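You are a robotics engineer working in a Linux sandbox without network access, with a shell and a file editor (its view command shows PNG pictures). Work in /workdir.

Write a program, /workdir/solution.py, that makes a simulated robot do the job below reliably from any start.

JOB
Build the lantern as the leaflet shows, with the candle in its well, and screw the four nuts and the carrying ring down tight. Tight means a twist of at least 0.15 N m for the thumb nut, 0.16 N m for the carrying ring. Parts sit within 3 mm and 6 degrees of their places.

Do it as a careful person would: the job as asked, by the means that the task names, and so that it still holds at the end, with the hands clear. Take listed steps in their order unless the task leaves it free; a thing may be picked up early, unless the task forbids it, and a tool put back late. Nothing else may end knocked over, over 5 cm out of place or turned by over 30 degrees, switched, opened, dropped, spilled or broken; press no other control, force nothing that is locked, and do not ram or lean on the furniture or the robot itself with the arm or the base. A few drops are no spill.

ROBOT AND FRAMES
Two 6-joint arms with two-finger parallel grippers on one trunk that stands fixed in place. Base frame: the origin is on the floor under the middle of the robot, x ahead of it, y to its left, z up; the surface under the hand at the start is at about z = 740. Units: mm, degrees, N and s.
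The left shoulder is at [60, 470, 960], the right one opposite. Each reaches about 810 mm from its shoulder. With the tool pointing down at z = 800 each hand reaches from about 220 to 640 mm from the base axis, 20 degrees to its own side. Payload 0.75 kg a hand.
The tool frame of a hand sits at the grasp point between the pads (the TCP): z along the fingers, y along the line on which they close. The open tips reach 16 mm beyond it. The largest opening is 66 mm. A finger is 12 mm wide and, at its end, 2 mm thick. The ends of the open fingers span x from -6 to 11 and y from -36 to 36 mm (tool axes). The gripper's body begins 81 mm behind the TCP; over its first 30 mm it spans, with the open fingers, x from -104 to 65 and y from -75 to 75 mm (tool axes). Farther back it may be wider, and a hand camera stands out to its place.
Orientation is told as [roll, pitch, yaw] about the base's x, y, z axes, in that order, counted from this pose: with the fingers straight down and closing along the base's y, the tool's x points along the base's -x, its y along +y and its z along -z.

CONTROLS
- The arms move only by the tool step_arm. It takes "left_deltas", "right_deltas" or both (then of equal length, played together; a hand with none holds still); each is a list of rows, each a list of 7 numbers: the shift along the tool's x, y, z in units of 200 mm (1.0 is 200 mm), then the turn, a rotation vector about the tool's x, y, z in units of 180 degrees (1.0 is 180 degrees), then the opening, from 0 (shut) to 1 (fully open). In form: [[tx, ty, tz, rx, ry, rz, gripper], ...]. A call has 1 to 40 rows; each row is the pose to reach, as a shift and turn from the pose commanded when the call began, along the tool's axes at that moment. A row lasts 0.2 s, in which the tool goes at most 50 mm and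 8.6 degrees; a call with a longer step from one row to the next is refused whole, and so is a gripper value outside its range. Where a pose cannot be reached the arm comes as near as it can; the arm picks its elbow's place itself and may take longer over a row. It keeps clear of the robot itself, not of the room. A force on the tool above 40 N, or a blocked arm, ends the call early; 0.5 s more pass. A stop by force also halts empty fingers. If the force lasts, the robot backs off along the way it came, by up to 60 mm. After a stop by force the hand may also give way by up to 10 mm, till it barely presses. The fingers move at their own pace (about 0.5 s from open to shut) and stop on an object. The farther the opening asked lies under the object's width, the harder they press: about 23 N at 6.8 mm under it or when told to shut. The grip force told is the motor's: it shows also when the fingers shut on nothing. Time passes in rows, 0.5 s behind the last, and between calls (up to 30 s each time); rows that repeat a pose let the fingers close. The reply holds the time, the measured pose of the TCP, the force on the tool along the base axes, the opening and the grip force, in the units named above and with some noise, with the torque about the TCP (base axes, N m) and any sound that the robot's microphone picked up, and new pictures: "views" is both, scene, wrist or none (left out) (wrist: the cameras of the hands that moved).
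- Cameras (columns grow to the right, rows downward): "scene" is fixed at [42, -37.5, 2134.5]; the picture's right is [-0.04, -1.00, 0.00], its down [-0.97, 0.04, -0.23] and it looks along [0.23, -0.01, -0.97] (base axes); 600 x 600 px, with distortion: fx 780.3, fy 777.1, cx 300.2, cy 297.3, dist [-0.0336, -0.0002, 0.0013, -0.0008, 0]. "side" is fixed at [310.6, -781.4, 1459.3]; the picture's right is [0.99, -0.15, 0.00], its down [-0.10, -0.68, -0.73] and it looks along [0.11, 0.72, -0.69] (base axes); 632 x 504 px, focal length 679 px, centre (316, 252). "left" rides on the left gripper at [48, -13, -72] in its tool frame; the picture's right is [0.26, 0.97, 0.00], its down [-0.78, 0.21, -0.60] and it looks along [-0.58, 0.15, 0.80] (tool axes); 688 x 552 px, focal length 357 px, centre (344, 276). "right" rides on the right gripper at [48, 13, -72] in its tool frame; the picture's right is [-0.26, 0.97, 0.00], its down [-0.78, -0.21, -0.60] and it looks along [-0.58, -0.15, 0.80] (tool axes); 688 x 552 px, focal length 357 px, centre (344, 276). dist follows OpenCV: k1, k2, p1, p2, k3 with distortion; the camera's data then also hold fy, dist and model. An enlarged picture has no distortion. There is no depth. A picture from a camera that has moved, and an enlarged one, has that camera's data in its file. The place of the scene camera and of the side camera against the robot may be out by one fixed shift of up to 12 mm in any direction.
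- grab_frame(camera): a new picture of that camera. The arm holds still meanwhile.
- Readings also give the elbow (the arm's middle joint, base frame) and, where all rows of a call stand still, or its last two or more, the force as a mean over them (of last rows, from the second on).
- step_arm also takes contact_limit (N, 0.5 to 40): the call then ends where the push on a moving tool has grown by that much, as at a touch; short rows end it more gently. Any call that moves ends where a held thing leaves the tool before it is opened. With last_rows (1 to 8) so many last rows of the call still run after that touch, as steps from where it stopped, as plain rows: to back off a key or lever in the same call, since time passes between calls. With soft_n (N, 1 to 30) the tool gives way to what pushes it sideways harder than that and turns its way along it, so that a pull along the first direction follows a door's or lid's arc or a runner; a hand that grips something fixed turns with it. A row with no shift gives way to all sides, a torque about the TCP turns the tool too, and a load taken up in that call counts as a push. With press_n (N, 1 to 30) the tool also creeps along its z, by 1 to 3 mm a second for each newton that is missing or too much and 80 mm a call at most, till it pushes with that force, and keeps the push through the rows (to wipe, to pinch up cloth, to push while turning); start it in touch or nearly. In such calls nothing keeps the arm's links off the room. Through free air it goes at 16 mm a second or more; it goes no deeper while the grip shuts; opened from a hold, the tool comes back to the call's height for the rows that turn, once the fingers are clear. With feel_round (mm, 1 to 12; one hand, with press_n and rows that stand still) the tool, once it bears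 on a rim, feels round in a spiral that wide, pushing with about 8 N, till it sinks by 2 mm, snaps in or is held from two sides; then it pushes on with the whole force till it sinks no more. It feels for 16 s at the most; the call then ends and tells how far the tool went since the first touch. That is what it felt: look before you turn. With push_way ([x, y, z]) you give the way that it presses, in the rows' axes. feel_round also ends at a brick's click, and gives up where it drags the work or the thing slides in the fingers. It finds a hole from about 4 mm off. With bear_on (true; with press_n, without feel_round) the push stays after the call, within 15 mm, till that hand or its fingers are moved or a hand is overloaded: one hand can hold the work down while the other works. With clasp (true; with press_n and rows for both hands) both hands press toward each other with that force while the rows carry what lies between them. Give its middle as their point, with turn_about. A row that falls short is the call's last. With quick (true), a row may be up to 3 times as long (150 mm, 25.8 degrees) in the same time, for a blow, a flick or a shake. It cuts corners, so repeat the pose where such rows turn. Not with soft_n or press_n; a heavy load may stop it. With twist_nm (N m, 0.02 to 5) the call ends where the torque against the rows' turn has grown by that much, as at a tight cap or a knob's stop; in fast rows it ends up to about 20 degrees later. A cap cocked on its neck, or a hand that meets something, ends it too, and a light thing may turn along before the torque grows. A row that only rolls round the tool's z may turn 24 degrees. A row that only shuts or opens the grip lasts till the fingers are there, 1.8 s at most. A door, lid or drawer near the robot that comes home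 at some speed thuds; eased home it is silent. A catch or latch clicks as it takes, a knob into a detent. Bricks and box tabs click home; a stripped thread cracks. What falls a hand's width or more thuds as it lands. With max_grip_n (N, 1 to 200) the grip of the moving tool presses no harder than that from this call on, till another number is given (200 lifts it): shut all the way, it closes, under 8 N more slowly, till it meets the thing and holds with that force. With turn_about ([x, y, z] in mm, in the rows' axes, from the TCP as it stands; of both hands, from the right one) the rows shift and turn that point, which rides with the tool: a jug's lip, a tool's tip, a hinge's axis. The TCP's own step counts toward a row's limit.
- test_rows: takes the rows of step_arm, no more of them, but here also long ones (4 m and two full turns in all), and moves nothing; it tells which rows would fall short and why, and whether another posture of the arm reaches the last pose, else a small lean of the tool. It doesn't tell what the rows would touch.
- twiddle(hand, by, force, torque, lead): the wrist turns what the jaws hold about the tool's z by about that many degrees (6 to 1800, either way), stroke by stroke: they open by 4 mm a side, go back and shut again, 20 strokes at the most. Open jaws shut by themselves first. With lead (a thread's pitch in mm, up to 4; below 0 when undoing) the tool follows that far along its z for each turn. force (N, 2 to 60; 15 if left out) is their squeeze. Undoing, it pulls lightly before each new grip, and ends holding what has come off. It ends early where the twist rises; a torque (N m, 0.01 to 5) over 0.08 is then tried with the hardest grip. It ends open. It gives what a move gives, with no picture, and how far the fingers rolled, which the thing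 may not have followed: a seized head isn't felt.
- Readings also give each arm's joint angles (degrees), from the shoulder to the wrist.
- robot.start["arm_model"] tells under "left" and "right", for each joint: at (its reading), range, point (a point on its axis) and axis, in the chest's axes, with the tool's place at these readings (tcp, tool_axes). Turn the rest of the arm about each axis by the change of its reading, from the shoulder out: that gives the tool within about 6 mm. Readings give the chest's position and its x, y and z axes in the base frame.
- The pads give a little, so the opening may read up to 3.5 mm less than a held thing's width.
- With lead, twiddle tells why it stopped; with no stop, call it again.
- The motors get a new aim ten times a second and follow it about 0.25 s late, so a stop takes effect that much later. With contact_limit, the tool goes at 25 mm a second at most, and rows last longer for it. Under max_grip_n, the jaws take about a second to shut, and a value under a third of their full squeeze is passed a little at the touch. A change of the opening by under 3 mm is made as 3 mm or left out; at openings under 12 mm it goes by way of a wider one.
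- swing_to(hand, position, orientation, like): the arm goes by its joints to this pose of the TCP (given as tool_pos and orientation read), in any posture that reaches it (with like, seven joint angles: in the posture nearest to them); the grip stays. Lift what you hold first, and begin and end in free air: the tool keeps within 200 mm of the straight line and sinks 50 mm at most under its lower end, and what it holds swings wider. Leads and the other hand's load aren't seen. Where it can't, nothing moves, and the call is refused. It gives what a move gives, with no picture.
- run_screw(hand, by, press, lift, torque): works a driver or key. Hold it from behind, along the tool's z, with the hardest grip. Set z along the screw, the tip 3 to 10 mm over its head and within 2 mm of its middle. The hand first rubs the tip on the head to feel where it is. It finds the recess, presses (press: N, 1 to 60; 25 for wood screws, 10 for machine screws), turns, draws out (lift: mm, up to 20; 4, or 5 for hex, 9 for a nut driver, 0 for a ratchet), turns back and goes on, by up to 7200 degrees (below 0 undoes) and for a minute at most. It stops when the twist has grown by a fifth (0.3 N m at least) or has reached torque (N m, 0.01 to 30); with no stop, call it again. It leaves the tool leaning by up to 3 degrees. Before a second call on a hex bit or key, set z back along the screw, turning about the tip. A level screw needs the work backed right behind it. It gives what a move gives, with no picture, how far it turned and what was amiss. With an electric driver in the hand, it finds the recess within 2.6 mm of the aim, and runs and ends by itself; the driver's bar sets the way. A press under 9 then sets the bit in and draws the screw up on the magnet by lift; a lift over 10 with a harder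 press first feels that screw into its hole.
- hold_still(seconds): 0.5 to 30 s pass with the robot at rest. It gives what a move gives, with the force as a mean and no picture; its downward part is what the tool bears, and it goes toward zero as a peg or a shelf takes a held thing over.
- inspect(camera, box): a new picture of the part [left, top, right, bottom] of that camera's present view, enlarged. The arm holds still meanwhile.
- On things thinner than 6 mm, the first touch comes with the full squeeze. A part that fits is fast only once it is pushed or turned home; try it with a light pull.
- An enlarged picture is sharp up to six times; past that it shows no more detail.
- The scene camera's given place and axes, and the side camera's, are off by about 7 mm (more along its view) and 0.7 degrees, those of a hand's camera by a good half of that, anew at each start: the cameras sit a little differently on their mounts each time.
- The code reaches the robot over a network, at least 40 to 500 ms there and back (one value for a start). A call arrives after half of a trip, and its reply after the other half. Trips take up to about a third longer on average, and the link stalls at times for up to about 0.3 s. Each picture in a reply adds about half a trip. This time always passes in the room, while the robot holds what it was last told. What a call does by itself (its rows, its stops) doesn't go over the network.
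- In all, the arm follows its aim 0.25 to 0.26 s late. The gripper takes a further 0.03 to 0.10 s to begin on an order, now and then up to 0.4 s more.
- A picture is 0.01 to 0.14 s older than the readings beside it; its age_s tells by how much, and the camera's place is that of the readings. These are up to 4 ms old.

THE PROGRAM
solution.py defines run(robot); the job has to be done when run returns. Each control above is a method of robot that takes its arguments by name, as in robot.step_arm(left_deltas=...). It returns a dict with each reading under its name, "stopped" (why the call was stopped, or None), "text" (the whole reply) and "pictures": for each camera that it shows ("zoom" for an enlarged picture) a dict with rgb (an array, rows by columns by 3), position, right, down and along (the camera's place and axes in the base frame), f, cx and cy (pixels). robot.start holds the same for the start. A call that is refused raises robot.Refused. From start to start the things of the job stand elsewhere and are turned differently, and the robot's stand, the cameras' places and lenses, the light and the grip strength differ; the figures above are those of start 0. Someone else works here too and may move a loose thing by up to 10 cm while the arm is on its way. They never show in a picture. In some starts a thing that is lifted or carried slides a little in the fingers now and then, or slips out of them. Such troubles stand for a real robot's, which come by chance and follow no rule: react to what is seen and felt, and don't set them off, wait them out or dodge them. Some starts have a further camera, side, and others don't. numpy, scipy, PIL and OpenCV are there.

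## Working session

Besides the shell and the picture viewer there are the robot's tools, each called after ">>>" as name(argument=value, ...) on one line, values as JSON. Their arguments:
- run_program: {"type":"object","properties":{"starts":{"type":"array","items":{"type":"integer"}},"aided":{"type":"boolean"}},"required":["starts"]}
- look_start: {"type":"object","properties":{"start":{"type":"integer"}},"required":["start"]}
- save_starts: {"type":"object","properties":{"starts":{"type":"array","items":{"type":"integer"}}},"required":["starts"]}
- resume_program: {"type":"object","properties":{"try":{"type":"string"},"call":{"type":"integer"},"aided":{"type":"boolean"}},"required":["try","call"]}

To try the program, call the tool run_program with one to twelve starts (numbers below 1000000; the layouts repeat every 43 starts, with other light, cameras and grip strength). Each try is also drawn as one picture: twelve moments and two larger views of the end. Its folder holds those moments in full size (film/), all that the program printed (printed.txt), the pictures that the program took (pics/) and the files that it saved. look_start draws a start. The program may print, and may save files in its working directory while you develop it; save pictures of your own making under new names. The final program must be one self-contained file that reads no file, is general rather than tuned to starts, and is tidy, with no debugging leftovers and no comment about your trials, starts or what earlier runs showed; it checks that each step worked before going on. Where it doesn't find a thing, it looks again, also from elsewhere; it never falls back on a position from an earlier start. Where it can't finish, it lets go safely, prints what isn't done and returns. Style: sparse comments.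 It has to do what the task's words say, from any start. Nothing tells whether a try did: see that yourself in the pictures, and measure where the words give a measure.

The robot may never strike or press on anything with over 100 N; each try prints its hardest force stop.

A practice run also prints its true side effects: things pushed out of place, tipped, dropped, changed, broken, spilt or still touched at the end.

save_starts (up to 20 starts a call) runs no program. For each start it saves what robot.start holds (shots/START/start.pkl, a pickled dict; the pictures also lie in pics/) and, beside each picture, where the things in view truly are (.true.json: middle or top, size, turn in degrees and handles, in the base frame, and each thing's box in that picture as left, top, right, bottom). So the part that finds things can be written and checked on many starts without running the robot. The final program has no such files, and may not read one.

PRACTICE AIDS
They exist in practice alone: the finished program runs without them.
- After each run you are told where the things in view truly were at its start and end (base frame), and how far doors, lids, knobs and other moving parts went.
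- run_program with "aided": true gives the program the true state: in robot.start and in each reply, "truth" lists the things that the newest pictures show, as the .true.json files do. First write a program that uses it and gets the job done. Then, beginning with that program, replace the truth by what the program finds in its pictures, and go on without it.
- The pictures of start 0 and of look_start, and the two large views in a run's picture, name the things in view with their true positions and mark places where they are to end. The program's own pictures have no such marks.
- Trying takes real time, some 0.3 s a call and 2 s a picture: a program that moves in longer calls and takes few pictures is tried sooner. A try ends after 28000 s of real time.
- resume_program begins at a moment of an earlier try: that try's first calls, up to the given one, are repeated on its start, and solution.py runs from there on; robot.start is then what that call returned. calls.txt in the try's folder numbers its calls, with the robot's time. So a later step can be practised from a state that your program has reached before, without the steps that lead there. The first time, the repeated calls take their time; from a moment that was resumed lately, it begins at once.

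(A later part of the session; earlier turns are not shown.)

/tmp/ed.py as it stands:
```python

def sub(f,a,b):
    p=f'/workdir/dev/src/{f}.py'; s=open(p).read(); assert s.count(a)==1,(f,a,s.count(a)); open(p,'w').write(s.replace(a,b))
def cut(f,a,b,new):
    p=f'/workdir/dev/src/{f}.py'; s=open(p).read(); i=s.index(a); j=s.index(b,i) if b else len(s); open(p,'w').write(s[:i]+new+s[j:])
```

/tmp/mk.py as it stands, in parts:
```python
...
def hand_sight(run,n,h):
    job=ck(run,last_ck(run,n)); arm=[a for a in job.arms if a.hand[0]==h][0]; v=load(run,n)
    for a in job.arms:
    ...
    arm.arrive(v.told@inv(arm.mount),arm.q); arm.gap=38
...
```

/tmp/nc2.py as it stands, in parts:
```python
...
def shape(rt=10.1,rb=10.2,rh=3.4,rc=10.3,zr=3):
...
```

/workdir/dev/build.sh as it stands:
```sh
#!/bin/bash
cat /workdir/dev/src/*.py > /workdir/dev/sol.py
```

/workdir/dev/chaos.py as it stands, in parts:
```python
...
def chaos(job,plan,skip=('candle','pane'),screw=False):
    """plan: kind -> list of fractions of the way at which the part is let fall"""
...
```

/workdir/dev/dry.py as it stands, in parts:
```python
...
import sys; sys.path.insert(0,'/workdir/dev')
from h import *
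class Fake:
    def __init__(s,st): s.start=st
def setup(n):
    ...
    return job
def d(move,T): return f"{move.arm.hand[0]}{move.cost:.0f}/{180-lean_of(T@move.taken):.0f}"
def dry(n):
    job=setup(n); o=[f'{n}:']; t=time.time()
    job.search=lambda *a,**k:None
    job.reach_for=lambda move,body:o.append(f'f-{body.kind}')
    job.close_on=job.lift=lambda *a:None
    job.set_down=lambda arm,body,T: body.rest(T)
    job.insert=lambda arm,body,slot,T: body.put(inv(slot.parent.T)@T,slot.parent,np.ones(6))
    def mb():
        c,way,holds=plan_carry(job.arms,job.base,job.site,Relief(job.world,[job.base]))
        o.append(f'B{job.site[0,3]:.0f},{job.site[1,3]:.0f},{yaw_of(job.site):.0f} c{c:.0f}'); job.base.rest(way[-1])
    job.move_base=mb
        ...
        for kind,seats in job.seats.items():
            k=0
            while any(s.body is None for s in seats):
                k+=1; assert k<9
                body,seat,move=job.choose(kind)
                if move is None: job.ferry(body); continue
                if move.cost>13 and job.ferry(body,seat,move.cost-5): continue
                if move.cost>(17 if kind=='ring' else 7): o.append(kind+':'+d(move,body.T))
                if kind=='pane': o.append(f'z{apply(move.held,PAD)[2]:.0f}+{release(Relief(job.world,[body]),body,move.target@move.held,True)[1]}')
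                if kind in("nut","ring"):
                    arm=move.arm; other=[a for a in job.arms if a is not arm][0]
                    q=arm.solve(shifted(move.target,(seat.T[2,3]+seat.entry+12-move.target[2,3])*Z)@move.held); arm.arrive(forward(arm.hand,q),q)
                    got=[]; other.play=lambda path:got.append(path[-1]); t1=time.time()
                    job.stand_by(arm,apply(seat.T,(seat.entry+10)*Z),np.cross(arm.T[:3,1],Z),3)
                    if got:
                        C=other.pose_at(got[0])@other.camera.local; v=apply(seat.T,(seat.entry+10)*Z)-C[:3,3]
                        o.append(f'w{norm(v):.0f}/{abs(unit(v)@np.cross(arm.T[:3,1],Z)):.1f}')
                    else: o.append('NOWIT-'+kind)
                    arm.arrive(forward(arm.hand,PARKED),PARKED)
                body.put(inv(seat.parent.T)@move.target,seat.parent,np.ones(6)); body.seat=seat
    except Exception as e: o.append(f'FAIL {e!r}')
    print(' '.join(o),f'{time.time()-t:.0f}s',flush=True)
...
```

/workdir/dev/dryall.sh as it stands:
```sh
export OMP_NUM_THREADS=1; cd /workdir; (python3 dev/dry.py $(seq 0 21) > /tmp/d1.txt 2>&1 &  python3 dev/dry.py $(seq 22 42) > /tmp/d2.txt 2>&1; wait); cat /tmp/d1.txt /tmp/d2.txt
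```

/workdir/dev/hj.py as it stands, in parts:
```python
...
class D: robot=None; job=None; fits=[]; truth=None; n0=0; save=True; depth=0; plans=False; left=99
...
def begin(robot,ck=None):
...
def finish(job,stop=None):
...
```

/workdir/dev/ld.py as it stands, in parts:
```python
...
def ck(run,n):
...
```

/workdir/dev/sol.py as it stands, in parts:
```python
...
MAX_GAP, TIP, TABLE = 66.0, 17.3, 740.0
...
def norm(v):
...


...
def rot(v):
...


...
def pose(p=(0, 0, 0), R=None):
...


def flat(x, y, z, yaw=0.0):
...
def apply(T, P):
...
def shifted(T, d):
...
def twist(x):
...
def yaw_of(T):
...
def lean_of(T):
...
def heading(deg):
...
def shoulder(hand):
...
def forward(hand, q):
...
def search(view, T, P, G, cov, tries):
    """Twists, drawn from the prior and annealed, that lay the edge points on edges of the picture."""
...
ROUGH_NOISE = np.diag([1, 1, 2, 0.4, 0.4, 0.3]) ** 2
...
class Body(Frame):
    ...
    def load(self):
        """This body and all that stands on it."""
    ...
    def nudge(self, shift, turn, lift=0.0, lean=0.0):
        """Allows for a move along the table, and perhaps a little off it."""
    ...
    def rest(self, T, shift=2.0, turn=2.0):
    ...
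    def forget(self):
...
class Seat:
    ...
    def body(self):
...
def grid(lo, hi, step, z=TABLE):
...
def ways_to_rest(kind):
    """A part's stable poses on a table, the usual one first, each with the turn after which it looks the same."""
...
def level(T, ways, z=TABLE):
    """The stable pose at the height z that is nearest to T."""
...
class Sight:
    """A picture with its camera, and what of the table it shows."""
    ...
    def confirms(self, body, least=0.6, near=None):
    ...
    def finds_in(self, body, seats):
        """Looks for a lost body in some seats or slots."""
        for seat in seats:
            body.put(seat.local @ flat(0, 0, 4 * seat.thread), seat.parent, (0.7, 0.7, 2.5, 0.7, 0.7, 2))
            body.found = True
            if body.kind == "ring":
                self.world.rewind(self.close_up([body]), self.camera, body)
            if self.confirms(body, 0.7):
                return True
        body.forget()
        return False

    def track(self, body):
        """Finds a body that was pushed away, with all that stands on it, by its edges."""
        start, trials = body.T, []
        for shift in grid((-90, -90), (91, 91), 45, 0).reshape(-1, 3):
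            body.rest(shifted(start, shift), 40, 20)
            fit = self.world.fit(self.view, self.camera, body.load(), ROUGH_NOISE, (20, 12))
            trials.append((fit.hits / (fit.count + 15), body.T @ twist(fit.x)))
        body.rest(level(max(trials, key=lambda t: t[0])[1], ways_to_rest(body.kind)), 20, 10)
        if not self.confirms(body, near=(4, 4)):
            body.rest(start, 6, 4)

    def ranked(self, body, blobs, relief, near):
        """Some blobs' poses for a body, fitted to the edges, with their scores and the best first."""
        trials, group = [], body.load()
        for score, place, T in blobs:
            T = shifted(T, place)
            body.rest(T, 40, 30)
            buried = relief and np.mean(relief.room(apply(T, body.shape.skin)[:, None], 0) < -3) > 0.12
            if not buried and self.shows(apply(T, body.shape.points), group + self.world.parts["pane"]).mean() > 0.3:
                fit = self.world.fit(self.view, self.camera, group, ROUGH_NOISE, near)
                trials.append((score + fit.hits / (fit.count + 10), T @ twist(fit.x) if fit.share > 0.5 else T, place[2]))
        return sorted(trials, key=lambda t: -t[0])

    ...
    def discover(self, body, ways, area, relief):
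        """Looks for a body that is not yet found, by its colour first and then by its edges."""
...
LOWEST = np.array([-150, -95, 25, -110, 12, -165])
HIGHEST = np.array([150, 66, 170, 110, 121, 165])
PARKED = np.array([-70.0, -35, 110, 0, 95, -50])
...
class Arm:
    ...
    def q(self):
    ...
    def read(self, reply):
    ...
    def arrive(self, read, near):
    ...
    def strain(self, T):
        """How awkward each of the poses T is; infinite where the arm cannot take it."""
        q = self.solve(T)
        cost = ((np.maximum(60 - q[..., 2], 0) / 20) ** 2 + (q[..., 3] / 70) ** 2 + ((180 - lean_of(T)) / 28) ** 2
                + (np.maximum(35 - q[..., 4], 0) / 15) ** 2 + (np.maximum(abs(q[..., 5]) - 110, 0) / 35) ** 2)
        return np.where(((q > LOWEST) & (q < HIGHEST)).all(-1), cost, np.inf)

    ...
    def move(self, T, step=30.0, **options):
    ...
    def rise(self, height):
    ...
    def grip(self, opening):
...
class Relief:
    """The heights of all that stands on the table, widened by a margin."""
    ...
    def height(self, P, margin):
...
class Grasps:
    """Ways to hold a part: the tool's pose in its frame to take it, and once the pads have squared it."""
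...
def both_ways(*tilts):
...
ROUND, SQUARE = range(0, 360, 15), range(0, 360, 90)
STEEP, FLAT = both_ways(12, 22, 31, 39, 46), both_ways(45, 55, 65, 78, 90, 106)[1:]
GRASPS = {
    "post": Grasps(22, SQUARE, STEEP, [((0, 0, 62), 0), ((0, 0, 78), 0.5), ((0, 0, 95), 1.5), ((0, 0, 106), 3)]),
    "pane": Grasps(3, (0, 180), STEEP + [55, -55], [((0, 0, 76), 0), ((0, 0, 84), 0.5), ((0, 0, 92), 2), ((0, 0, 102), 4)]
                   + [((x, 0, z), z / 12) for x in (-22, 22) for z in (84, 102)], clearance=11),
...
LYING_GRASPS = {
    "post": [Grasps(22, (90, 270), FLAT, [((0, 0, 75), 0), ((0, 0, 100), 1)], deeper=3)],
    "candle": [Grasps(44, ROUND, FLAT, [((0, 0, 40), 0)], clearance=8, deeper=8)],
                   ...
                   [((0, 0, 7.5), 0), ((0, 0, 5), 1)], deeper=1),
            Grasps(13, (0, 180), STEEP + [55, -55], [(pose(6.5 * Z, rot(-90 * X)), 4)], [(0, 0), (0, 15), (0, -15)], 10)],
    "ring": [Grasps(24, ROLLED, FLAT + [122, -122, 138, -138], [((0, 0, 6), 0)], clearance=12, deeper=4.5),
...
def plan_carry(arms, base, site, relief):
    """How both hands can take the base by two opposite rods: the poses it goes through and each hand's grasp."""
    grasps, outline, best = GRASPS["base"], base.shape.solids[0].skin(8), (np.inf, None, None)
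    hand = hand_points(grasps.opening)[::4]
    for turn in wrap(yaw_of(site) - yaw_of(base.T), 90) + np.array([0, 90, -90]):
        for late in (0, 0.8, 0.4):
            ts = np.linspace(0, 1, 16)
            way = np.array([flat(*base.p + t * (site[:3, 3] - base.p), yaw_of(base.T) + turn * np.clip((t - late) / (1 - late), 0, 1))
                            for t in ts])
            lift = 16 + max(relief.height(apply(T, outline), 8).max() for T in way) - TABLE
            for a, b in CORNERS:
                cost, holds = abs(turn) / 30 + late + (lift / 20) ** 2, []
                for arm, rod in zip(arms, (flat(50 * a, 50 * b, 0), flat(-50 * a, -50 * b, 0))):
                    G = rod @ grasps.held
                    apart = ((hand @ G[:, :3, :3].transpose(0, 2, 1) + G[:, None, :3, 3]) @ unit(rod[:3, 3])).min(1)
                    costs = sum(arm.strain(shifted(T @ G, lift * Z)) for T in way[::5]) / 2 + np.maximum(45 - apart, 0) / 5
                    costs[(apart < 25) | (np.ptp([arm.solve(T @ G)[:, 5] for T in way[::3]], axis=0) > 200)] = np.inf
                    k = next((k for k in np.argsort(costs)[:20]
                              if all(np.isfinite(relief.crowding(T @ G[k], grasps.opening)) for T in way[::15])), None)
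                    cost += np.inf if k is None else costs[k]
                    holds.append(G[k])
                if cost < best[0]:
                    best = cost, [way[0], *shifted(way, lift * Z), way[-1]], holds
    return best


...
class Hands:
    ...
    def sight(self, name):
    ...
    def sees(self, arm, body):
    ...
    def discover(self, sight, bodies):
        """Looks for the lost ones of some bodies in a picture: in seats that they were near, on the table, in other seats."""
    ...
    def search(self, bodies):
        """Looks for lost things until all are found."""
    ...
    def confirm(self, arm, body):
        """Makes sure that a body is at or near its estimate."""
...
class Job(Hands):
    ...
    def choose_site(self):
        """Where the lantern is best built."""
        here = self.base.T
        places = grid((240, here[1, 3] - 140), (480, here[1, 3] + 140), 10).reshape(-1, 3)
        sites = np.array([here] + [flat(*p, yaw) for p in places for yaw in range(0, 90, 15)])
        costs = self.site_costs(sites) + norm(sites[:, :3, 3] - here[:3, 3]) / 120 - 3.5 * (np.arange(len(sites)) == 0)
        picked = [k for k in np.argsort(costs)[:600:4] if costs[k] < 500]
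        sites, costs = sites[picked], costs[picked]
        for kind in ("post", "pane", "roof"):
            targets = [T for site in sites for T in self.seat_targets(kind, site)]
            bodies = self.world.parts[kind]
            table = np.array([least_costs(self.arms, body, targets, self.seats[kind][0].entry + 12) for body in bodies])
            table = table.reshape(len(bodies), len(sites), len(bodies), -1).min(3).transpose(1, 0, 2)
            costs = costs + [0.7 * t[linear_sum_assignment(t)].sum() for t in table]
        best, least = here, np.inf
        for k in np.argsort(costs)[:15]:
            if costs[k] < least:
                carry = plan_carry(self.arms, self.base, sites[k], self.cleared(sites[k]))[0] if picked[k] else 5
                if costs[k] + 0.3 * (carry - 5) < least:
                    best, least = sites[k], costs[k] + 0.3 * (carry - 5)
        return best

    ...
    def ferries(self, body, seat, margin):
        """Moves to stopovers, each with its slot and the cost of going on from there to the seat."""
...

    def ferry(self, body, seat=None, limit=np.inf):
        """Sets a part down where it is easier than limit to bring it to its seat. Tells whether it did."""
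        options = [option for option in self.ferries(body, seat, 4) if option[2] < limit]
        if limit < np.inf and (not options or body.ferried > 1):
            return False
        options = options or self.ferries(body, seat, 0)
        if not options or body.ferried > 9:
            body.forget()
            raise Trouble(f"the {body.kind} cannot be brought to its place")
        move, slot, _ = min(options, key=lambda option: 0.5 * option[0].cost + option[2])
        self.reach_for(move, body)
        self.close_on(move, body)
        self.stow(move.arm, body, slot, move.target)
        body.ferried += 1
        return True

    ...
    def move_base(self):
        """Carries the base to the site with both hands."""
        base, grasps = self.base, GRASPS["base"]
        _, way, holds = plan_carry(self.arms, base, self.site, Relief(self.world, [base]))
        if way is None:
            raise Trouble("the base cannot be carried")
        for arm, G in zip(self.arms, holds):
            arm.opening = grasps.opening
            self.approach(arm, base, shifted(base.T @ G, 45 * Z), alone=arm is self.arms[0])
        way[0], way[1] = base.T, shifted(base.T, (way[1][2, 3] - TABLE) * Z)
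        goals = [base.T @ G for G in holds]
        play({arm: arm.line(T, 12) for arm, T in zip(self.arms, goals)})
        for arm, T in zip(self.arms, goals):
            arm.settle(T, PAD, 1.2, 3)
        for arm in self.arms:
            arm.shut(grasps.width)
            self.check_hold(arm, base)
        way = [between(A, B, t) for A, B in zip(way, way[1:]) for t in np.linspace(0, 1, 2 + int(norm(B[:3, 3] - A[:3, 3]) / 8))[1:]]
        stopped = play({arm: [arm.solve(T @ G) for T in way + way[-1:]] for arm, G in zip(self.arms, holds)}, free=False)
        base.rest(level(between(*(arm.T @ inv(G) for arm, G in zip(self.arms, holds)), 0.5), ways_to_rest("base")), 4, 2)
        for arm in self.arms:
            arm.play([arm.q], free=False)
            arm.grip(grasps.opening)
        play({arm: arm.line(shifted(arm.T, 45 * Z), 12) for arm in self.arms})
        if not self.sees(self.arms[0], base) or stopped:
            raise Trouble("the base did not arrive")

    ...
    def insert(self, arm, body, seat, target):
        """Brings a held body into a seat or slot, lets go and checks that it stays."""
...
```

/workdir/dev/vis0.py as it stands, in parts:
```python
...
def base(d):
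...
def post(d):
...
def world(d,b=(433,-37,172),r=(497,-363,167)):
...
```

```bash
cd /workdir; cat dev/src/30_view.py; cat /tmp/mk.py; sed -n 1,200p dev/h.py | grep -n "def " ; sed -n 90,104p runs/035_start38/calls.txt | cut -c1-150
```

```text
# ---------------------------------------------------------------- pictures

class View:
    LINEAR = ((np.arange(256) / 255.0) ** 2.2).astype(np.float32)

    def __init__(self, picture):
        self.rgb = np.ascontiguousarray(picture["rgb"])
        self.h, self.w = self.rgb.shape[:2]
        U, _, V = np.linalg.svd(np.array([picture["right"], picture["down"], picture["along"]]).T)
        self.told = pose(picture["position"], U @ V)
        self.f = np.array([picture["f"], picture.get("fy", picture["f"])])
        self.c = np.array([picture["cx"], picture["cy"]]) - 0.5
        self.dist = picture.get("dist")
        self.linear = cv2.GaussianBlur(self.LINEAR[self.rgb], (0, 0), 0.7)
        self.soft = cv2.GaussianBlur(self.rgb.astype(np.float32), (0, 0), 0.9)
        self.fields = {}

    def pixels(self, P):
        x = P[..., :2] / np.maximum(P[..., 2:], 1e-3)
        if self.dist is not None:
            k1, k2, p1, p2, k3 = self.dist
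            a, b = x[..., 0], x[..., 1]
            r = np.minimum(a * a + b * b, 2)
            x = np.stack([a * k + 2 * p1 * a * b + p2 * (r + 2 * a * a),
                          b * k + p1 * (r + 2 * b * b) + 2 * p2 * a * b], -1)
        return x * self.f + self.c

    def inside(self, uv, border=3):
        return ((uv > border) & (uv < (self.w - 1 - border, self.h - 1 - border))).all(-1)

    def lookup(self, image, uv):
        uv = np.asarray(uv)
        u = np.clip(np.rint(uv[..., 0]), 0, self.w - 1).astype(np.intp)
        v = np.clip(np.rint(uv[..., 1]), 0, self.h - 1).astype(np.intp)
        return image[v, u]

    def edge_field(self, blur):
        """Edge directions as doubled-angle vectors, so that clutter cancels when they are blurred."""
        if not self.fields:
            gx, gy = (cv2.Sobel(self.soft, cv2.CV_32F, a, 1 - a, scale=1 / 8) for a in (1, 0))
            xx, xy, yy = (gx * gx).mean(2), (gx * gy).mean(2), (gy * gy).mean(2)
            self.grain = max(0.35, float(np.sqrt(np.percentile(xx + yy, 40))))
            scale = xx + yy + (3.5 * self.grain + 0.01 * self.soft.mean(2)) ** 2
            self.fields[0] = np.dstack([(xx - yy) / scale, 2 * xy / scale])
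        if blur not in self.fields:
            self.fields[blur] = cv2.GaussianBlur(self.fields[0], (0, 0), blur) * max(1.0, 0.6 * blur)
        return self.fields[blur]

    def edges_across(self, uv, normal, reach=5):
        """Offsets and strengths of the edges that cross each normal."""
        self.edge_field(0)
        steps = np.arange(-reach - 1, reach + 1.01, 0.5)
        along = normal[:, ::-1] * (-1, 1)
        strips = []
        for a in (-1.5, 0, 1.5):
            at = ((uv + a * along)[:, None] + steps[None, :, None] * normal[:, None]).astype(np.float32)
            strips.append(cv2.remap(self.linear, at[..., 0], at[..., 1], cv2.INTER_CUBIC,
                                    borderMode=cv2.BORDER_REPLICATE))
        strip = np.maximum(np.mean(strips, 0), 0)
        slope = norm(strip[:, 3:-1] - strip[:, 1:-3])
        level = 255 * strip ** (1 / 2.2)
        strength = norm(level[:, 3:-1] - level[:, 1:-3])[:, 1:-1] / np.sqrt(3) / self.grain
        a, b, c = slope[:, :-2], slope[:, 1:-1], slope[:, 2:]
        peak = (b >= a) & (b > c) & (strength > 1.8)
        sideways = np.abs(255 * np.maximum(strips[0], 0) ** (1 / 2.2) - 255 * np.maximum(strips[2], 0) ** (1 / 2.2))
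        peak &= sideways[:, 3:-3].mean(2) / 3 / self.grain < 0.5 * strength + 0.3
        offset = steps[3:-3] + 0.25 * (a - c) / np.minimum(a - 2 * b + c, -1e-9) * peak
        return offset, np.where(peak, strength / (strength + 4), 0)


class Fit:
    """A shape's pose in a picture, as a twist away from where it was expected."""

    def __init__(self, x, info=None, hit=(), uv=(), surprise=0.0):
        self.x, self.info, self.hit, self.uv, self.surprise = x, info, hit, uv, surprise
        self.hits, self.count = int(np.sum(hit)), len(hit)
        self.share = self.hits / max(self.count, 1)
        self.merit = self.hits - 0.5 * self.count

    def passes(self, least):
        return self.hits >= 12 and self.share >= least and self.surprise < (80 if self.hits > 10 + 0.7 * self.count else 30)


def project_edges(view, T, P, G):
    """Pixels, normals and their change with a twist of the shape, for its edge points P along G."""
    Pc = apply(T, P)
    uv = view.pixels(Pc)
    x, y, z = Pc.T
    D = np.zeros((len(P), 2, 3))
    D[:, 0, 0], D[:, 1, 1] = view.f[0] / z, view.f[1] / z
    D[:, 0, 2], D[:, 1, 2] = -view.f[0] * x / z ** 2, -view.f[1] * y / z ** 2
    D = D @ T[:3, :3]
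    normal = unit(np.einsum("nij,nj->ni", D, G))[:, ::-1] * (1, -1)
    return uv, normal, np.concatenate([D, np.radians(np.cross(P[:, None], D))], 2)


def search(view, T, P, G, cov, tries):
    """Twists, drawn from the prior and annealed, that lay the edge points on edges of the picture."""
    keep = rng.permutation(len(P))[:160]
    uv, normal, J = project_edges(view, T, P[keep], G[keep])
    spread = np.sqrt(np.einsum("nij,jk,nik->", J, cov, J) / len(uv))
    if spread < 1.2:
        return [np.zeros(6)]
    wanted = np.stack([normal[:, 0] ** 2 - normal[:, 1] ** 2, 2 * normal[:, 0] * normal[:, 1]], 1).astype(np.float32)
    prior = np.linalg.inv(cov)
    motion = np.einsum("nij,nik->jk", J, J) / len(uv)
    J = J.reshape(-1, 6).T
    xs = 1.2 * rng.standard_normal((int(tries * np.clip(spread / 8, 0.3, 3)), 6)) @ np.linalg.cholesky(cov).T
    xs[0] = 0
    for blur in [b for b in (8, 5, 3, 3, 2, 2) if b < spread / 3] + [1.5, 1, 1]:
        at = uv + (xs @ J).reshape(len(xs), -1, 2)
        score = (view.lookup(view.edge_field(blur), at) * wanted).sum(2) * view.inside(at, 0)
        score = score.mean(1) - 0.004 * np.einsum("ni,ij,nj->n", xs, prior, xs)
        order = xs[np.argsort(-score)[:400]]
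        best, free = [], np.ones(len(order), bool)
        while free.any() and len(best) < 24:
            best.append(order[free.argmax()])
            d = order - best[-1]
            free &= np.einsum("ni,ij,nj->n", d, motion, d) > (0.8 * blur) ** 2
        step = np.linalg.cholesky(np.linalg.inv(4 * motion / blur ** 2 + 3 * prior))
        counts = np.ceil(tries / 10 / (1 + np.arange(len(best)))).astype(int) + 10
        xs = np.repeat(best, counts, 0)
        xs = np.vstack([best, xs + rng.standard_normal(xs.shape) @ step.T])
    return best[:3] + [np.zeros(6)]


def refine(view, T, edges, cov, x):
    prior = np.linalg.inv(cov)
    for round_, widths in enumerate([(2.5, 2, 1.5)] + 3 * [(1.5, 1, 1)]):
        at = T @ twist(x)
        P, G, group = edges(at)
        if len(P) < 8:
            return Fit(x)
        uv, normal, J = project_edges(view, at, P, G)
        J = np.einsum("ni,nij->nj", normal, J)
        offset, strength = view.edges_across(uv, normal)
        rows, dx = np.arange(len(P)), np.zeros(6)
        for width in widths:
            miss = offset - (J @ dx)[:, None]
            k = (strength * np.exp(-0.5 * (miss / width) ** 2)).argmax(1)
            weight = strength[rows, k] / (1 + (miss[rows, k] / (0.6 * width)) ** 2) ** 2
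            # the points of one edge share much of their error
            weight /= 0.3 ** 2 + 0.2 ** 2 * np.bincount(group, weight)[group]
            info = J.T @ (weight[:, None] * J)
            dx = np.linalg.solve(info + prior, J.T @ (weight * offset[rows, k]) - prior @ x)
        x = untwist(twist(x) @ twist(dx))
        if round_ and np.std(J @ dx) < 0.3:
            break
    hit = (strength[rows, k] > 0.35) & (abs(offset[rows, k] - J @ dx) < 0.9)
    return Fit(x, info, hit, uv, float(x @ prior @ x))


def match(view, T, edges, cov, spread, tries=2500):
    """The best fit of a shape expected at T in the camera's frame; edges(T) gives its visible edge points."""
    P, G, _ = edges(T)
    if len(P) < 8:
        return Fit(np.zeros(6))
    fits = [refine(view, T, edges, cov, x) for x in search(view, T, P, G, spread, tries)]
    return max(fits, key=lambda f: f.hits - 0.3 * f.count - 0.3 * f.surprise)
import sys; sys.path.insert(0,'/workdir/dev')
from ld import *
def last_ck(run,n): return max(c for c in (int(p.split('ck')[-1][:-4]) for p in glob.glob(f'/workdir/runs/{run}/ck*')) if c<=n)
def hand_sight(run,n,h):
    job=ck(run,last_ck(run,n)); arm=[a for a in job.arms if a.hand[0]==h][0]; v=load(run,n)
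    for a in job.arms:
        if a is not arm: a.arrive(forward(a.hand,PARKED),PARKED)
    arm.arrive(v.told@inv(arm.mount),arm.q); arm.gap=38
    return job,Sight(job.world,v,arm.camera)
if __name__=='__main__':
  ims=[]
  for run,n,h,kind in (('033_start12',657,'r','ring'),('033_start12',678,'r','ring'),('033_start1',363,'r','nut'),('033_start21',676,'r','nut')):
    job,s=hand_sight(run,n,h); im=(255*(s.view.rgb[...,::-1]/255.)**.7).astype(np.uint8); m=s.unexplained(kind)>0
    e=cv2.morphologyEx(m.astype(np.uint8),cv2.MORPH_GRADIENT,np.ones((2,2)))>0; im[e]=(255,0,255); ims.append(im[:400])
  cv2.imwrite('view/a.png',np.vstack([np.hstack(ims[:2]),np.hstack(ims[2:])]))
10:def true_poses(truth):
16:def saved(s):
22:def draw(im,view,cam,b,col=(0,255,0)):
26:def down(p,yaw=0,tilt=0,toward=0):
28:def aim_camera(arm,target,dist,toward,slope,v=-0.35):
40:def overlay(view,fits,name=None,scale=1):
46:def keep(world,arm,v,tag):
51:    def __init__(s,robot):
53:    def note(s,*a): print(*a,file=s.f,flush=True)
54:    def __getattr__(s,name):
55:        def call(**k):
70:def spy(robot,p,w=40,cam='side',name=None):
75:def go(a,T,z=1030):
78:def err(a,b,target): return untwist(inv(target)@b.T)
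79:def rows(l,g): return [[*map(float,np.array(x,float)/(200,200,200,180,180,180)),g/66] for x in l]
80:def spy0(robot,p,w=40,cam='side',st=0):
90 147.8 s grab_frame
91 148.7 s grab_frame
92 157.1 s step_arm
93 157.2 s grab_frame
94 157.5 s inspect
95 161.7 s inspect
96 171.5 s step_arm
97 171.7 s grab_frame
98 179.8 s step_arm
99 180.0 s grab_frame
100 180.6 s inspect
101 181.2 s inspect
102 181.7 s grab_frame
103 182.2 s inspect
104 188.7 s step_arm
```

```bash
cd /workdir; cat > /tmp/e.py <<'E'
exec(open('/tmp/ed.py').read())
cut('45_find','    def track(self, body):','    def ranked(','''    def track(self, body):
        """Finds a body by its edges, with all that stands on it, when it was pushed away or came down on something."""
        start, trials, ways = body.T, [], ways_to_rest(body.kind)
        for shift, askew in product(grid((-90, -90), (91, 91), 45, 0).reshape(-1, 3), (0, 1)):
            body.rest(shifted(level(start, ways), shift + 8 * askew * Z), 40, 20)
            body.nudge(0, 0, 3 * askew, 6 * askew)
            fit = self.world.fit(self.view, self.camera, body.load(), ROUGH_NOISE, (20, 12))
            trials.append((fit.hits / (fit.count + 15) - 0.05 * askew, body.T @ twist(fit.x)))
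        T = max(trials, key=lambda t: t[0])[1]
        lowest = apply(T, body.shape.points)[:, 2].min()
        body.rest(shifted(T, (TABLE - lowest) * Z) if lean_of(T) > 2.5 else level(T, ways), 20, 10)
        if not self.confirms(body, near=(4, 4)):
            body.rest(start, 6, 4)
''')
E
python3 /tmp/e.py; bash dev/build.sh; cat > /tmp/tb.py <<'E'
import sys; sys.path.insert(0,'/workdir/dev')
exec(open('/tmp/mk.py').read().split('if __name__')[0])
run='035_start38'
for n,h in ((93,'scene'),(102,'side'),(90,'l'),(91,'r'),(97,'l')):
    if len(h)>1:
        job=ck(run,41); s=Sight(job.world,load(run,n),job.cameras[h])
        for a in job.arms: a.arrive(forward(a.hand,PARKED),PARKED)
    else: job,s=hand_sight(run,n,h)
    for k in range(3):
        job.base.rest(flat(421,-10,740,15),4,2); t=time.time(); D.fits=[]
        s.track(job.base); print(n,h,np.round(job.base.middle),round(yaw_of(job.base.T)),round(lean_of(job.base.T),1),*map(fs,D.fits),f'{time.time()-t:.1f}s')
E
python3 /tmp/tb.py
```

```text
93 scene [438.  -3. 832.] 25 8.1 base:0.75/408 9.5s
93 scene [438.  -1. 828.] 25 6.2 base:0.73/406 9.3s
93 scene [438.  -4. 837.] 25 8.3 base:0.75/409 9.5s
102 side [439.  -0. 829.] 25 6.4 base:0.84/401 9.3s
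102 side [439.  -0. 829.] 25 6.3 base:0.85/401 9.4s
102 side [439.  -0. 829.] 25 6.4 base:0.85/402 9.1s
90 l [439.  -1. 829.] 25 6.6 base:0.91/255 11.3s
90 l [439.  -1. 829.] 25 6.6 base:0.91/255 10.4s
90 l [439.  -1. 829.] 25 6.6 base:0.91/255 10.7s
91 r [439.  -1. 829.] 25 6.5 base:0.90/303 11.4s
91 r [439.  -1. 829.] 25 6.5 base:0.91/304 10.8s
91 r [439.  -1. 829.] 25 6.5 base:0.91/304 10.8s
97 l [439.  -1. 830.] 25 6.6 base:0.86/229 10.7s
97 l [439.  -1. 830.] 25 6.6 base:0.87/229 10.5s
97 l [439.  -1. 830.] 25 6.6 base:0.87/229 10.4s
```

```bash
cd /workdir; cat > /tmp/e.py <<'E'
exec(open('/tmp/ed.py').read())
sub('45_find','''        if not self.confirms(body, near=(4, 4)):
            body.rest(start, 6, 4)
''','''        if self.confirms(body, near=(4, 4)):
            return True
        body.rest(start, 6, 4)
        return False
''')
sub('70_hands','''            body.forget()
            found = self.discover(Sight(self.world, arm.view, arm.camera), [body])
            raise''','''            sight = Sight(self.world, arm.view, arm.camera)
            if body is not self.base:
                body.forget()
            found = sight.track(body) if body.found else self.discover(sight, [body])
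            raise''')
sub('80_job','''        if not self.sees(self.arms[0], base) or stopped:
''','''        self.confirm(self.arms[0], base)
        if stopped:
''')
sub('80_job','''- 3.5 * (np.arange(len(sites)) == 0)
''','''
        costs[0] += 1000 if lean_of(here) > 2.5 else -3.5
''')
sub('80_job','/ 120 \n','/ 120\n')
sub('50_arm','HIGHEST = np.array([150, 66,','HIGHEST = np.array([150, 68.5,')
sub('50_arm','''                + (np.maximum(35 - q[..., 4], 0) / 15) ** 2 + (np.maximum(abs(q[..., 5]) - 110, 0) / 35) ** 2)''',
'''                + (np.maximum(35 - q[..., 4], 0) / 15) ** 2 + (np.maximum(abs(q[..., 5]) - 110, 0) / 35) ** 2
                + (np.maximum(q[..., 1] - 64, 0) / 3) ** 2)''')
sub('60_plan','both_ways(12, 22, 31, 39, 46), both_ways(45','both_ways(12, 22, 31, 39, 46, 52), both_ways(45')
sub('60_plan','"pane": Grasps(3, (0, 180), STEEP + [55, -55],','"pane": Grasps(3, (0, 180), STEEP + [57, -57],')
sub('60_plan','Grasps(13, (0, 180), STEEP + [55, -55],','Grasps(13, (0, 180), STEEP,')
sub('60_plan','[((0, 0, 75), 0), ((0, 0, 100), 1)], deeper=3)','[((0, 0, 60), 1), ((0, 0, 75), 0), ((0, 0, 100), 1)], deeper=3)')
sub('60_plan','''        for late in (0, 0.8, 0.4):
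            ts = np.linspace(0, 1, 16)
            way = np.array([flat(*base.p + t * (site[:3, 3] - base.p), yaw_of(base.T) + turn * np.clip((t - late) / (1 - late), 0, 1))
                            for t in ts])
''','''        for late in ((0, 0), (0, 0.8), (0, 0.4), (0.6, 0), (0.6, 0.6)):
            ahead, aside, about = np.clip((np.linspace(0, 1, 16)[:, None] - (0, *late)) / (1 - np.r_[0, late]), 0, 1).T
            places = base.p + np.c_[ahead, aside, ahead] * (site[:3, 3] - base.p)
            way = np.array([flat(*p, yaw) for p, yaw in zip(places, yaw_of(base.T) + turn * about)])
''')
sub('60_plan','abs(turn) / 30 + late + (lift / 20) ** 2, []','abs(turn) / 30 + max(late) + (lift / 16) ** 2 - 0.4, []')
sub('80_job','''    def ferry(self, body, seat=None, limit=np.inf):
        """Sets a part down where it is easier than limit to bring it to its seat. Tells whether it did."""
''','''    def choose_top(self, post):
        """A lying post's ends are alike: the one that is handier to stand it up by becomes its top."""
        def effort(T):
            post.rest(T)
            return min((0.5 * move.cost + onward for move, _, onward in self.ferries(post, None, 0)), default=np.inf)

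        post.rest(min((post.T, post.T @ pose(120 * Z, rot(180 * X))), key=effort))

    def ferry(self, body, seat=None, limit=np.inf):
        """Sets a part down where it is easier than limit to bring it to its seat. Tells whether it did."""
        if body.kind == "post" and lean_of(body.T) > 30:
            self.choose_top(body)
''')
E
python3 /tmp/e.py; bash dev/build.sh; sed -n 1,30p dev/h.py; python3 - <<'E'
import json,glob
for a,b in ((0,43),(1,44)):
  for s in (a,b):
    d=json.load(open(glob.glob(f'/workdir/shots/{s}/pics/*scene*.true.json')[0]))
    d=d if isinstance(d,list) else d.get('things',d)
    print(s,[(t['name'][:9],t['centre'][:2]) for t in d if 'pane' not in t['name'] and 'groo' not in t['name']])
E
```

```text
# dev harness
import os
for k in('OMP_NUM_THREADS','OPENBLAS_NUM_THREADS','MKL_NUM_THREADS'): os.environ[k]='1'
import sys,pickle,json,time; sys.path.insert(0,'/workdir/dev')
from sol import *
import sol
cv2.setNumThreads(1)
np.set_printoptions(precision=2,suppress=True,linewidth=170)
KIND={'lantern base':'base','grooved corner post':'post','lantern pane':'pane','flameless pillar candle':'candle','lantern roof':'roof','copper cowl':'cowl','thumb nut':'nut'}
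def true_poses(truth):
    out=[]
    for t in truth:
        k=KIND.get(t['name'])
        if k: out.append((k,flat(*t['centre'][:2],t['foot_top_z'][0],t['yaw']),t))
    return out
def saved(s):
    st=pickle.load(open(f'/workdir/shots/{s}/start.pkl','rb')); truth={}
    for c in st['pictures']:
        for t in json.load(open(f'/workdir/shots/{s}/pics/000_{c}.true.json'))['things']: truth[t['name'],tuple(t['centre'])]=t
    tp=true_poses(truth.values()); c=np.mean([T[:3,3] for k,T,_ in tp if k=='pane'],0)
    return st,tp+[('rack',flat(c[0],c[1],740),0),('board',flat(c[0]+40,c[1]-365,740),0)]
def draw(im,view,cam,b,col=(0,255,0)):
    P=b.shape.outline(apply(inv(b.T),cam.p))[0]; P=apply(inv(cam.T)@b.T,P)
    for u in view.pixels(P[P[:,2]>10]):
        if abs(u).max()<3000: cv2.circle(im,(int(u[0]*8),int(u[1]*8)),5,col,-1,cv2.LINE_AA,3)
def down(p,yaw=0,tilt=0,toward=0):
    return pose(p,rot(tilt*np.cross(-Z,heading(toward)))@rot((0,0,yaw))@TOOL_DOWN)
def aim_camera(arm,target,dist,toward,slope,v=-0.35):
    """tool pose whose camera sees target at picture height v, from the given direction"""
    ray=heading(toward)*np.cos(np.radians(slope))-Z*np.sin(np.radians(slope))
0 [('lantern b', [433.0, -37.0]), ('flameless', [271.0, 254.0]), ('lantern r', [497.0, -363.0]), ('copper co', [418.0, 289.0]), ('thumb nut', [316.0, -59.0]), ('thumb nut', [268.0, -346.0]), ('thumb nut', [237.0, 107.0]), ('thumb nut', [270.0, -98.0])]
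43 [('lantern b', [433.0, -37.0]), ('flameless', [271.0, 254.0]), ('lantern r', [497.0, -363.0]), ('copper co', [418.0, 289.0]), ('thumb nut', [316.0, -59.0]), ('thumb nut', [268.0, -346.0]), ('thumb nut', [237.0, 107.0]), ('thumb nut', [270.0, -98.0])]
1 [('lantern b', [417.0, -21.0]), ('flameless', [367.0, 300.0]), ('lantern r', [432.0, -372.0]), ('copper co', [260.0, 235.0]), ('thumb nut', [557.0, -329.0]), ('thumb nut', [598.0, -301.0]), ('thumb nut', [381.0, -242.0]), ('thumb nut', [278.0, -255.0])]
44 [('lantern b', [417.0, -21.0]), ('flameless', [367.0, 300.0]), ('lantern r', [432.0, -372.0]), ('copper co', [260.0, 235.0]), ('thumb nut', [557.0, -329.0]), ('thumb nut', [598.0, -301.0]), ('thumb nut', [381.0, -242.0]), ('thumb nut', [278.0, -255.0])]
```

```bash
cd /workdir; cat > /tmp/e.py <<'E'
s=open('/workdir/dev/dry.py').read()
s=s.replace("from h import *","from ld import *")
s=s.replace("def d(move,T)",'''def real(n):
    for r in sorted(glob.glob(f'/workdir/runs/0[23]?_start{n}')+glob.glob(f'/workdir/runs/0[3-9]?_start{n+43}')+glob.glob(f'/workdir/runs/0[3-9]?_start{n+86}'))[::-1]:
        m=os.path.exists(r+'/log.txt') and re.search(r'CHECKPOINT (\\d+) t\\S+ prep',open(r+'/log.txt').read())
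        if m and int(m[1])<90:
            try: job=ck(os.path.basename(r),int(m[1]))
            except Exception as e: continue
            if job.home is None and all(b.found for g in job.world.parts.values() for b in g):
                for a in job.arms: a.arrive(forward(a.hand,PARKED),PARKED)
                return job
def shove(job,b,r):
    rel=Relief(job.world,[b])
    for _ in range(200):
        d=heading(r.uniform(0,360))*r.uniform(40,100); p=b.middle+d
        if rel.height(p,int(b.shape.radius)+12)<TABLE+1 and job.front+25<p[0] and min(norm((p-shoulder(h))[:2]) for h in SIDE)<720 and -450<p[1]<420:
            return b.rest(shifted(b.T,d))
def d(move,T)''')
s=s.replace("job=setup(n); o=[f'{n}:']","job=real(n); o=[f'{n}:' if job else f'{n}*:']; job=job or setup(n); r=np.random.default_rng(n+100*SEED)")
s=s.replace("            k=0\n","            k=0\n            if SEED and kind in('candle','roof','cowl','nut','ring'):\n                for b in job.world.parts[kind][:2]: shove(job,b,r)\n")
s=s.replace("c{c:.0f}'); job.base.rest","c{c:.0f} l{way[-2][2,3]-TABLE:.0f}'); job.base.rest")
s=s.replace("except Exception as e: o.append(f'FAIL {e!r}')","except Exception as e: o.append(f'FAIL {e!r} {np.round(body.p) if \"body\" in dir() else 0} base {np.round(job.base.p)} {yaw_of(job.base.T):.0f}')")
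s=s.replace("class Fake:","SEED=int(os.environ.get('SEED',0))\nclass Fake:")
s=s.replace("                if kind=='pane': o.append","                if kind=='pane' and 0: o.append").replace("o.append(f'w{norm(v)","0 and o.append(f'w{norm(v)")
open('/workdir/dev/dry.py','w').write(s)
E
python3 /tmp/e.py; time bash dev/dryall.sh
```

```text
0: f-nut f-nut f-ring B300,-23,0 c4 l16 pane:l9/31 10s
1: f-ring B300,-2,75 c5 l16 8s
2*: f-nut B290,7,75 c5 l16 f-ring 11s
3: f-nut B300,-13,0 c4 l16 cowl:r7/39 6s
4: f-nut f-ring B300,-18,0 c14 l36 nut:r10/39 14s
5: f-cowl B270,-18,0 c6 l16 7s
6: f-candle f-nut f-ring B320,20,0 c7 l16 nut:r10/39 9s
7: f-ring B380,98,0 c9 l36 post:r9/39 post:r9/39 f-post f-post f-candle roof:r8/31 nut:r7/31 nut:l8/31 10s
8: B320,-30,0 c4 l16 pane:l11/31 7s
9: f-ring B290,-13,0 c4 l16 10s
10: f-nut f-candle f-ring 9s
11: B300,-11,75 c10 l36 f-candle 12s
12: B310,-27,0 c6 l16 pane:l12/31 5s
13: f-cowl f-ring B320,-61,0 c9 l36 pane:r8/22 12s
14: f-nut f-nut B330,-14,0 c7 l16 f-ring 9s
15: B330,23,0 c6 l16 f-post post:r8/31 f-ring 7s
16: f-nut B290,-6,0 c6 l16 8s
17: f-nut B320,-37,0 c10 l36 pane:l13/39 nut:r9/39 8s
18: f-candle f-nut B310,-81,0 c10 l36 11s
19*: f-candle pane:r8/22 pane:r10/31 pane:l7/22 7s
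20: f-cowl f-nut B300,-21,0 c6 l16 f-ring 13s
21: f-nut B320,-16,0 c4 l16 f-ring 8s
22: f-nut f-nut B290,-11,0 c7 l16 11s
23: f-cowl f-ring B320,-122,75 c5 l16 f-candle pane:l8/22 14s
24: f-cowl f-nut B290,7,75 c6 l16 f-ring 10s
25: f-nut f-ring B300,-13,75 c5 l16 ring:r17/14 11s
26: B300,-30,0 c4 l16 pane:l10/31 f-ring 8s
27*: B290,-3,0 c6 l16 f-ring 8s
28: B400,-112,75 c8 l16 f-candle pane:r18/31 pane:l9/31 f-pane pane:r19/31 f-pane pane:l10/31 cowl:l7/39 nut:r8/39 nut:r8/39 8s
29: f-nut f-nut B330,-57,75 c5 l16 pane:l8/31 pane:l14/39 9s
30: B310,-22,75 c5 l16 f-candle 8s
31: B320,-17,75 c6 l16 f-cowl 8s
32: B310,-21,75 c5 l16 7s
33: f-cowl f-nut B290,-30,0 c6 l16 pane:l9/31 10s
34*: f-cowl B290,-8,0 c5 l16 6s
35*: f-candle f-nut B330,12,0 c6 l16 9s
36: B290,-34,0 c5 l16 pane:l11/31 f-ring 7s
37*: f-candle f-nut f-nut f-ring B300,-12,0 c6 l16 13s
38: f-nut f-nut B300,-3,75 c11 l36 13s
39*: f-nut f-nut B290,-7,75 c6 l16 f-ring 11s
40: f-nut f-nut B330,-104,75 c6 l16 f-candle pane:l8/22 13s
41: f-cowl f-ring B370,-18,0 c9 l16 post:r8/22 pane:l15/39 10s
42*: f-nut B290,2,0 c4 l16 f-ring 11s
real	3m29.024s
user	6m41.604s
sys	0m6.933s
```

```bash
cd /workdir; for s in 1 2; do SEED=$s bash dev/dryall.sh | grep -E "FAIL|NOWIT|Error"; done
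```

```text
15: B330,23,0 c6 l16 f-post post:r8/31 FAIL Trouble('the ring cannot be brought to its place') [611.  43. 754.] base [330.  23. 740.] -90 8s
21: f-nut B320,-16,0 c4 l16 nut:r7/31 FAIL Trouble('the ring cannot be brought to its place') [ 734. -277.  755.] base [320. -16. 740.] 0 7s
```

```bash
cd /workdir; cat >> dev/chaos.py <<'E'
def base_slip(fraction):
    orig=sol.play; state={'n':1}
    def play_(paths,free=True,**k):
        if state['n'] and len(paths)==2 and not free and all(a.gripping for a in paths):
            state['n']=0; n=max(3,int(fraction*len(next(iter(paths.values())))))
            orig({a:p[:n] for a,p in paths.items()},free,**k); a=list(paths)[int(fraction*10)%2]; a.grip(25); a.rise(45); a.grip(0); print('base slip'); return 'slip'
        return orig(paths,free,**k)
    sol.play=play_
E
cat > solution.py <<'E'
import sys; sys.path.insert(0,'/workdir/dev')
from chaos import *
def run(robot):
    D.left=14
    job=begin(robot)
    r=np.random.default_rng(int(abs(robot.start['left_tool_pos'][0])*10))
    chaos(job,{'post':list(r.uniform(.15,.75,3)),'candle':[r.uniform(.3,.7)]},skip=('pane','roof','cowl','nut','ring'))
    base_slip(r.uniform(.2,.7))
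    finish(job)
E
```

```text
(no output)
```

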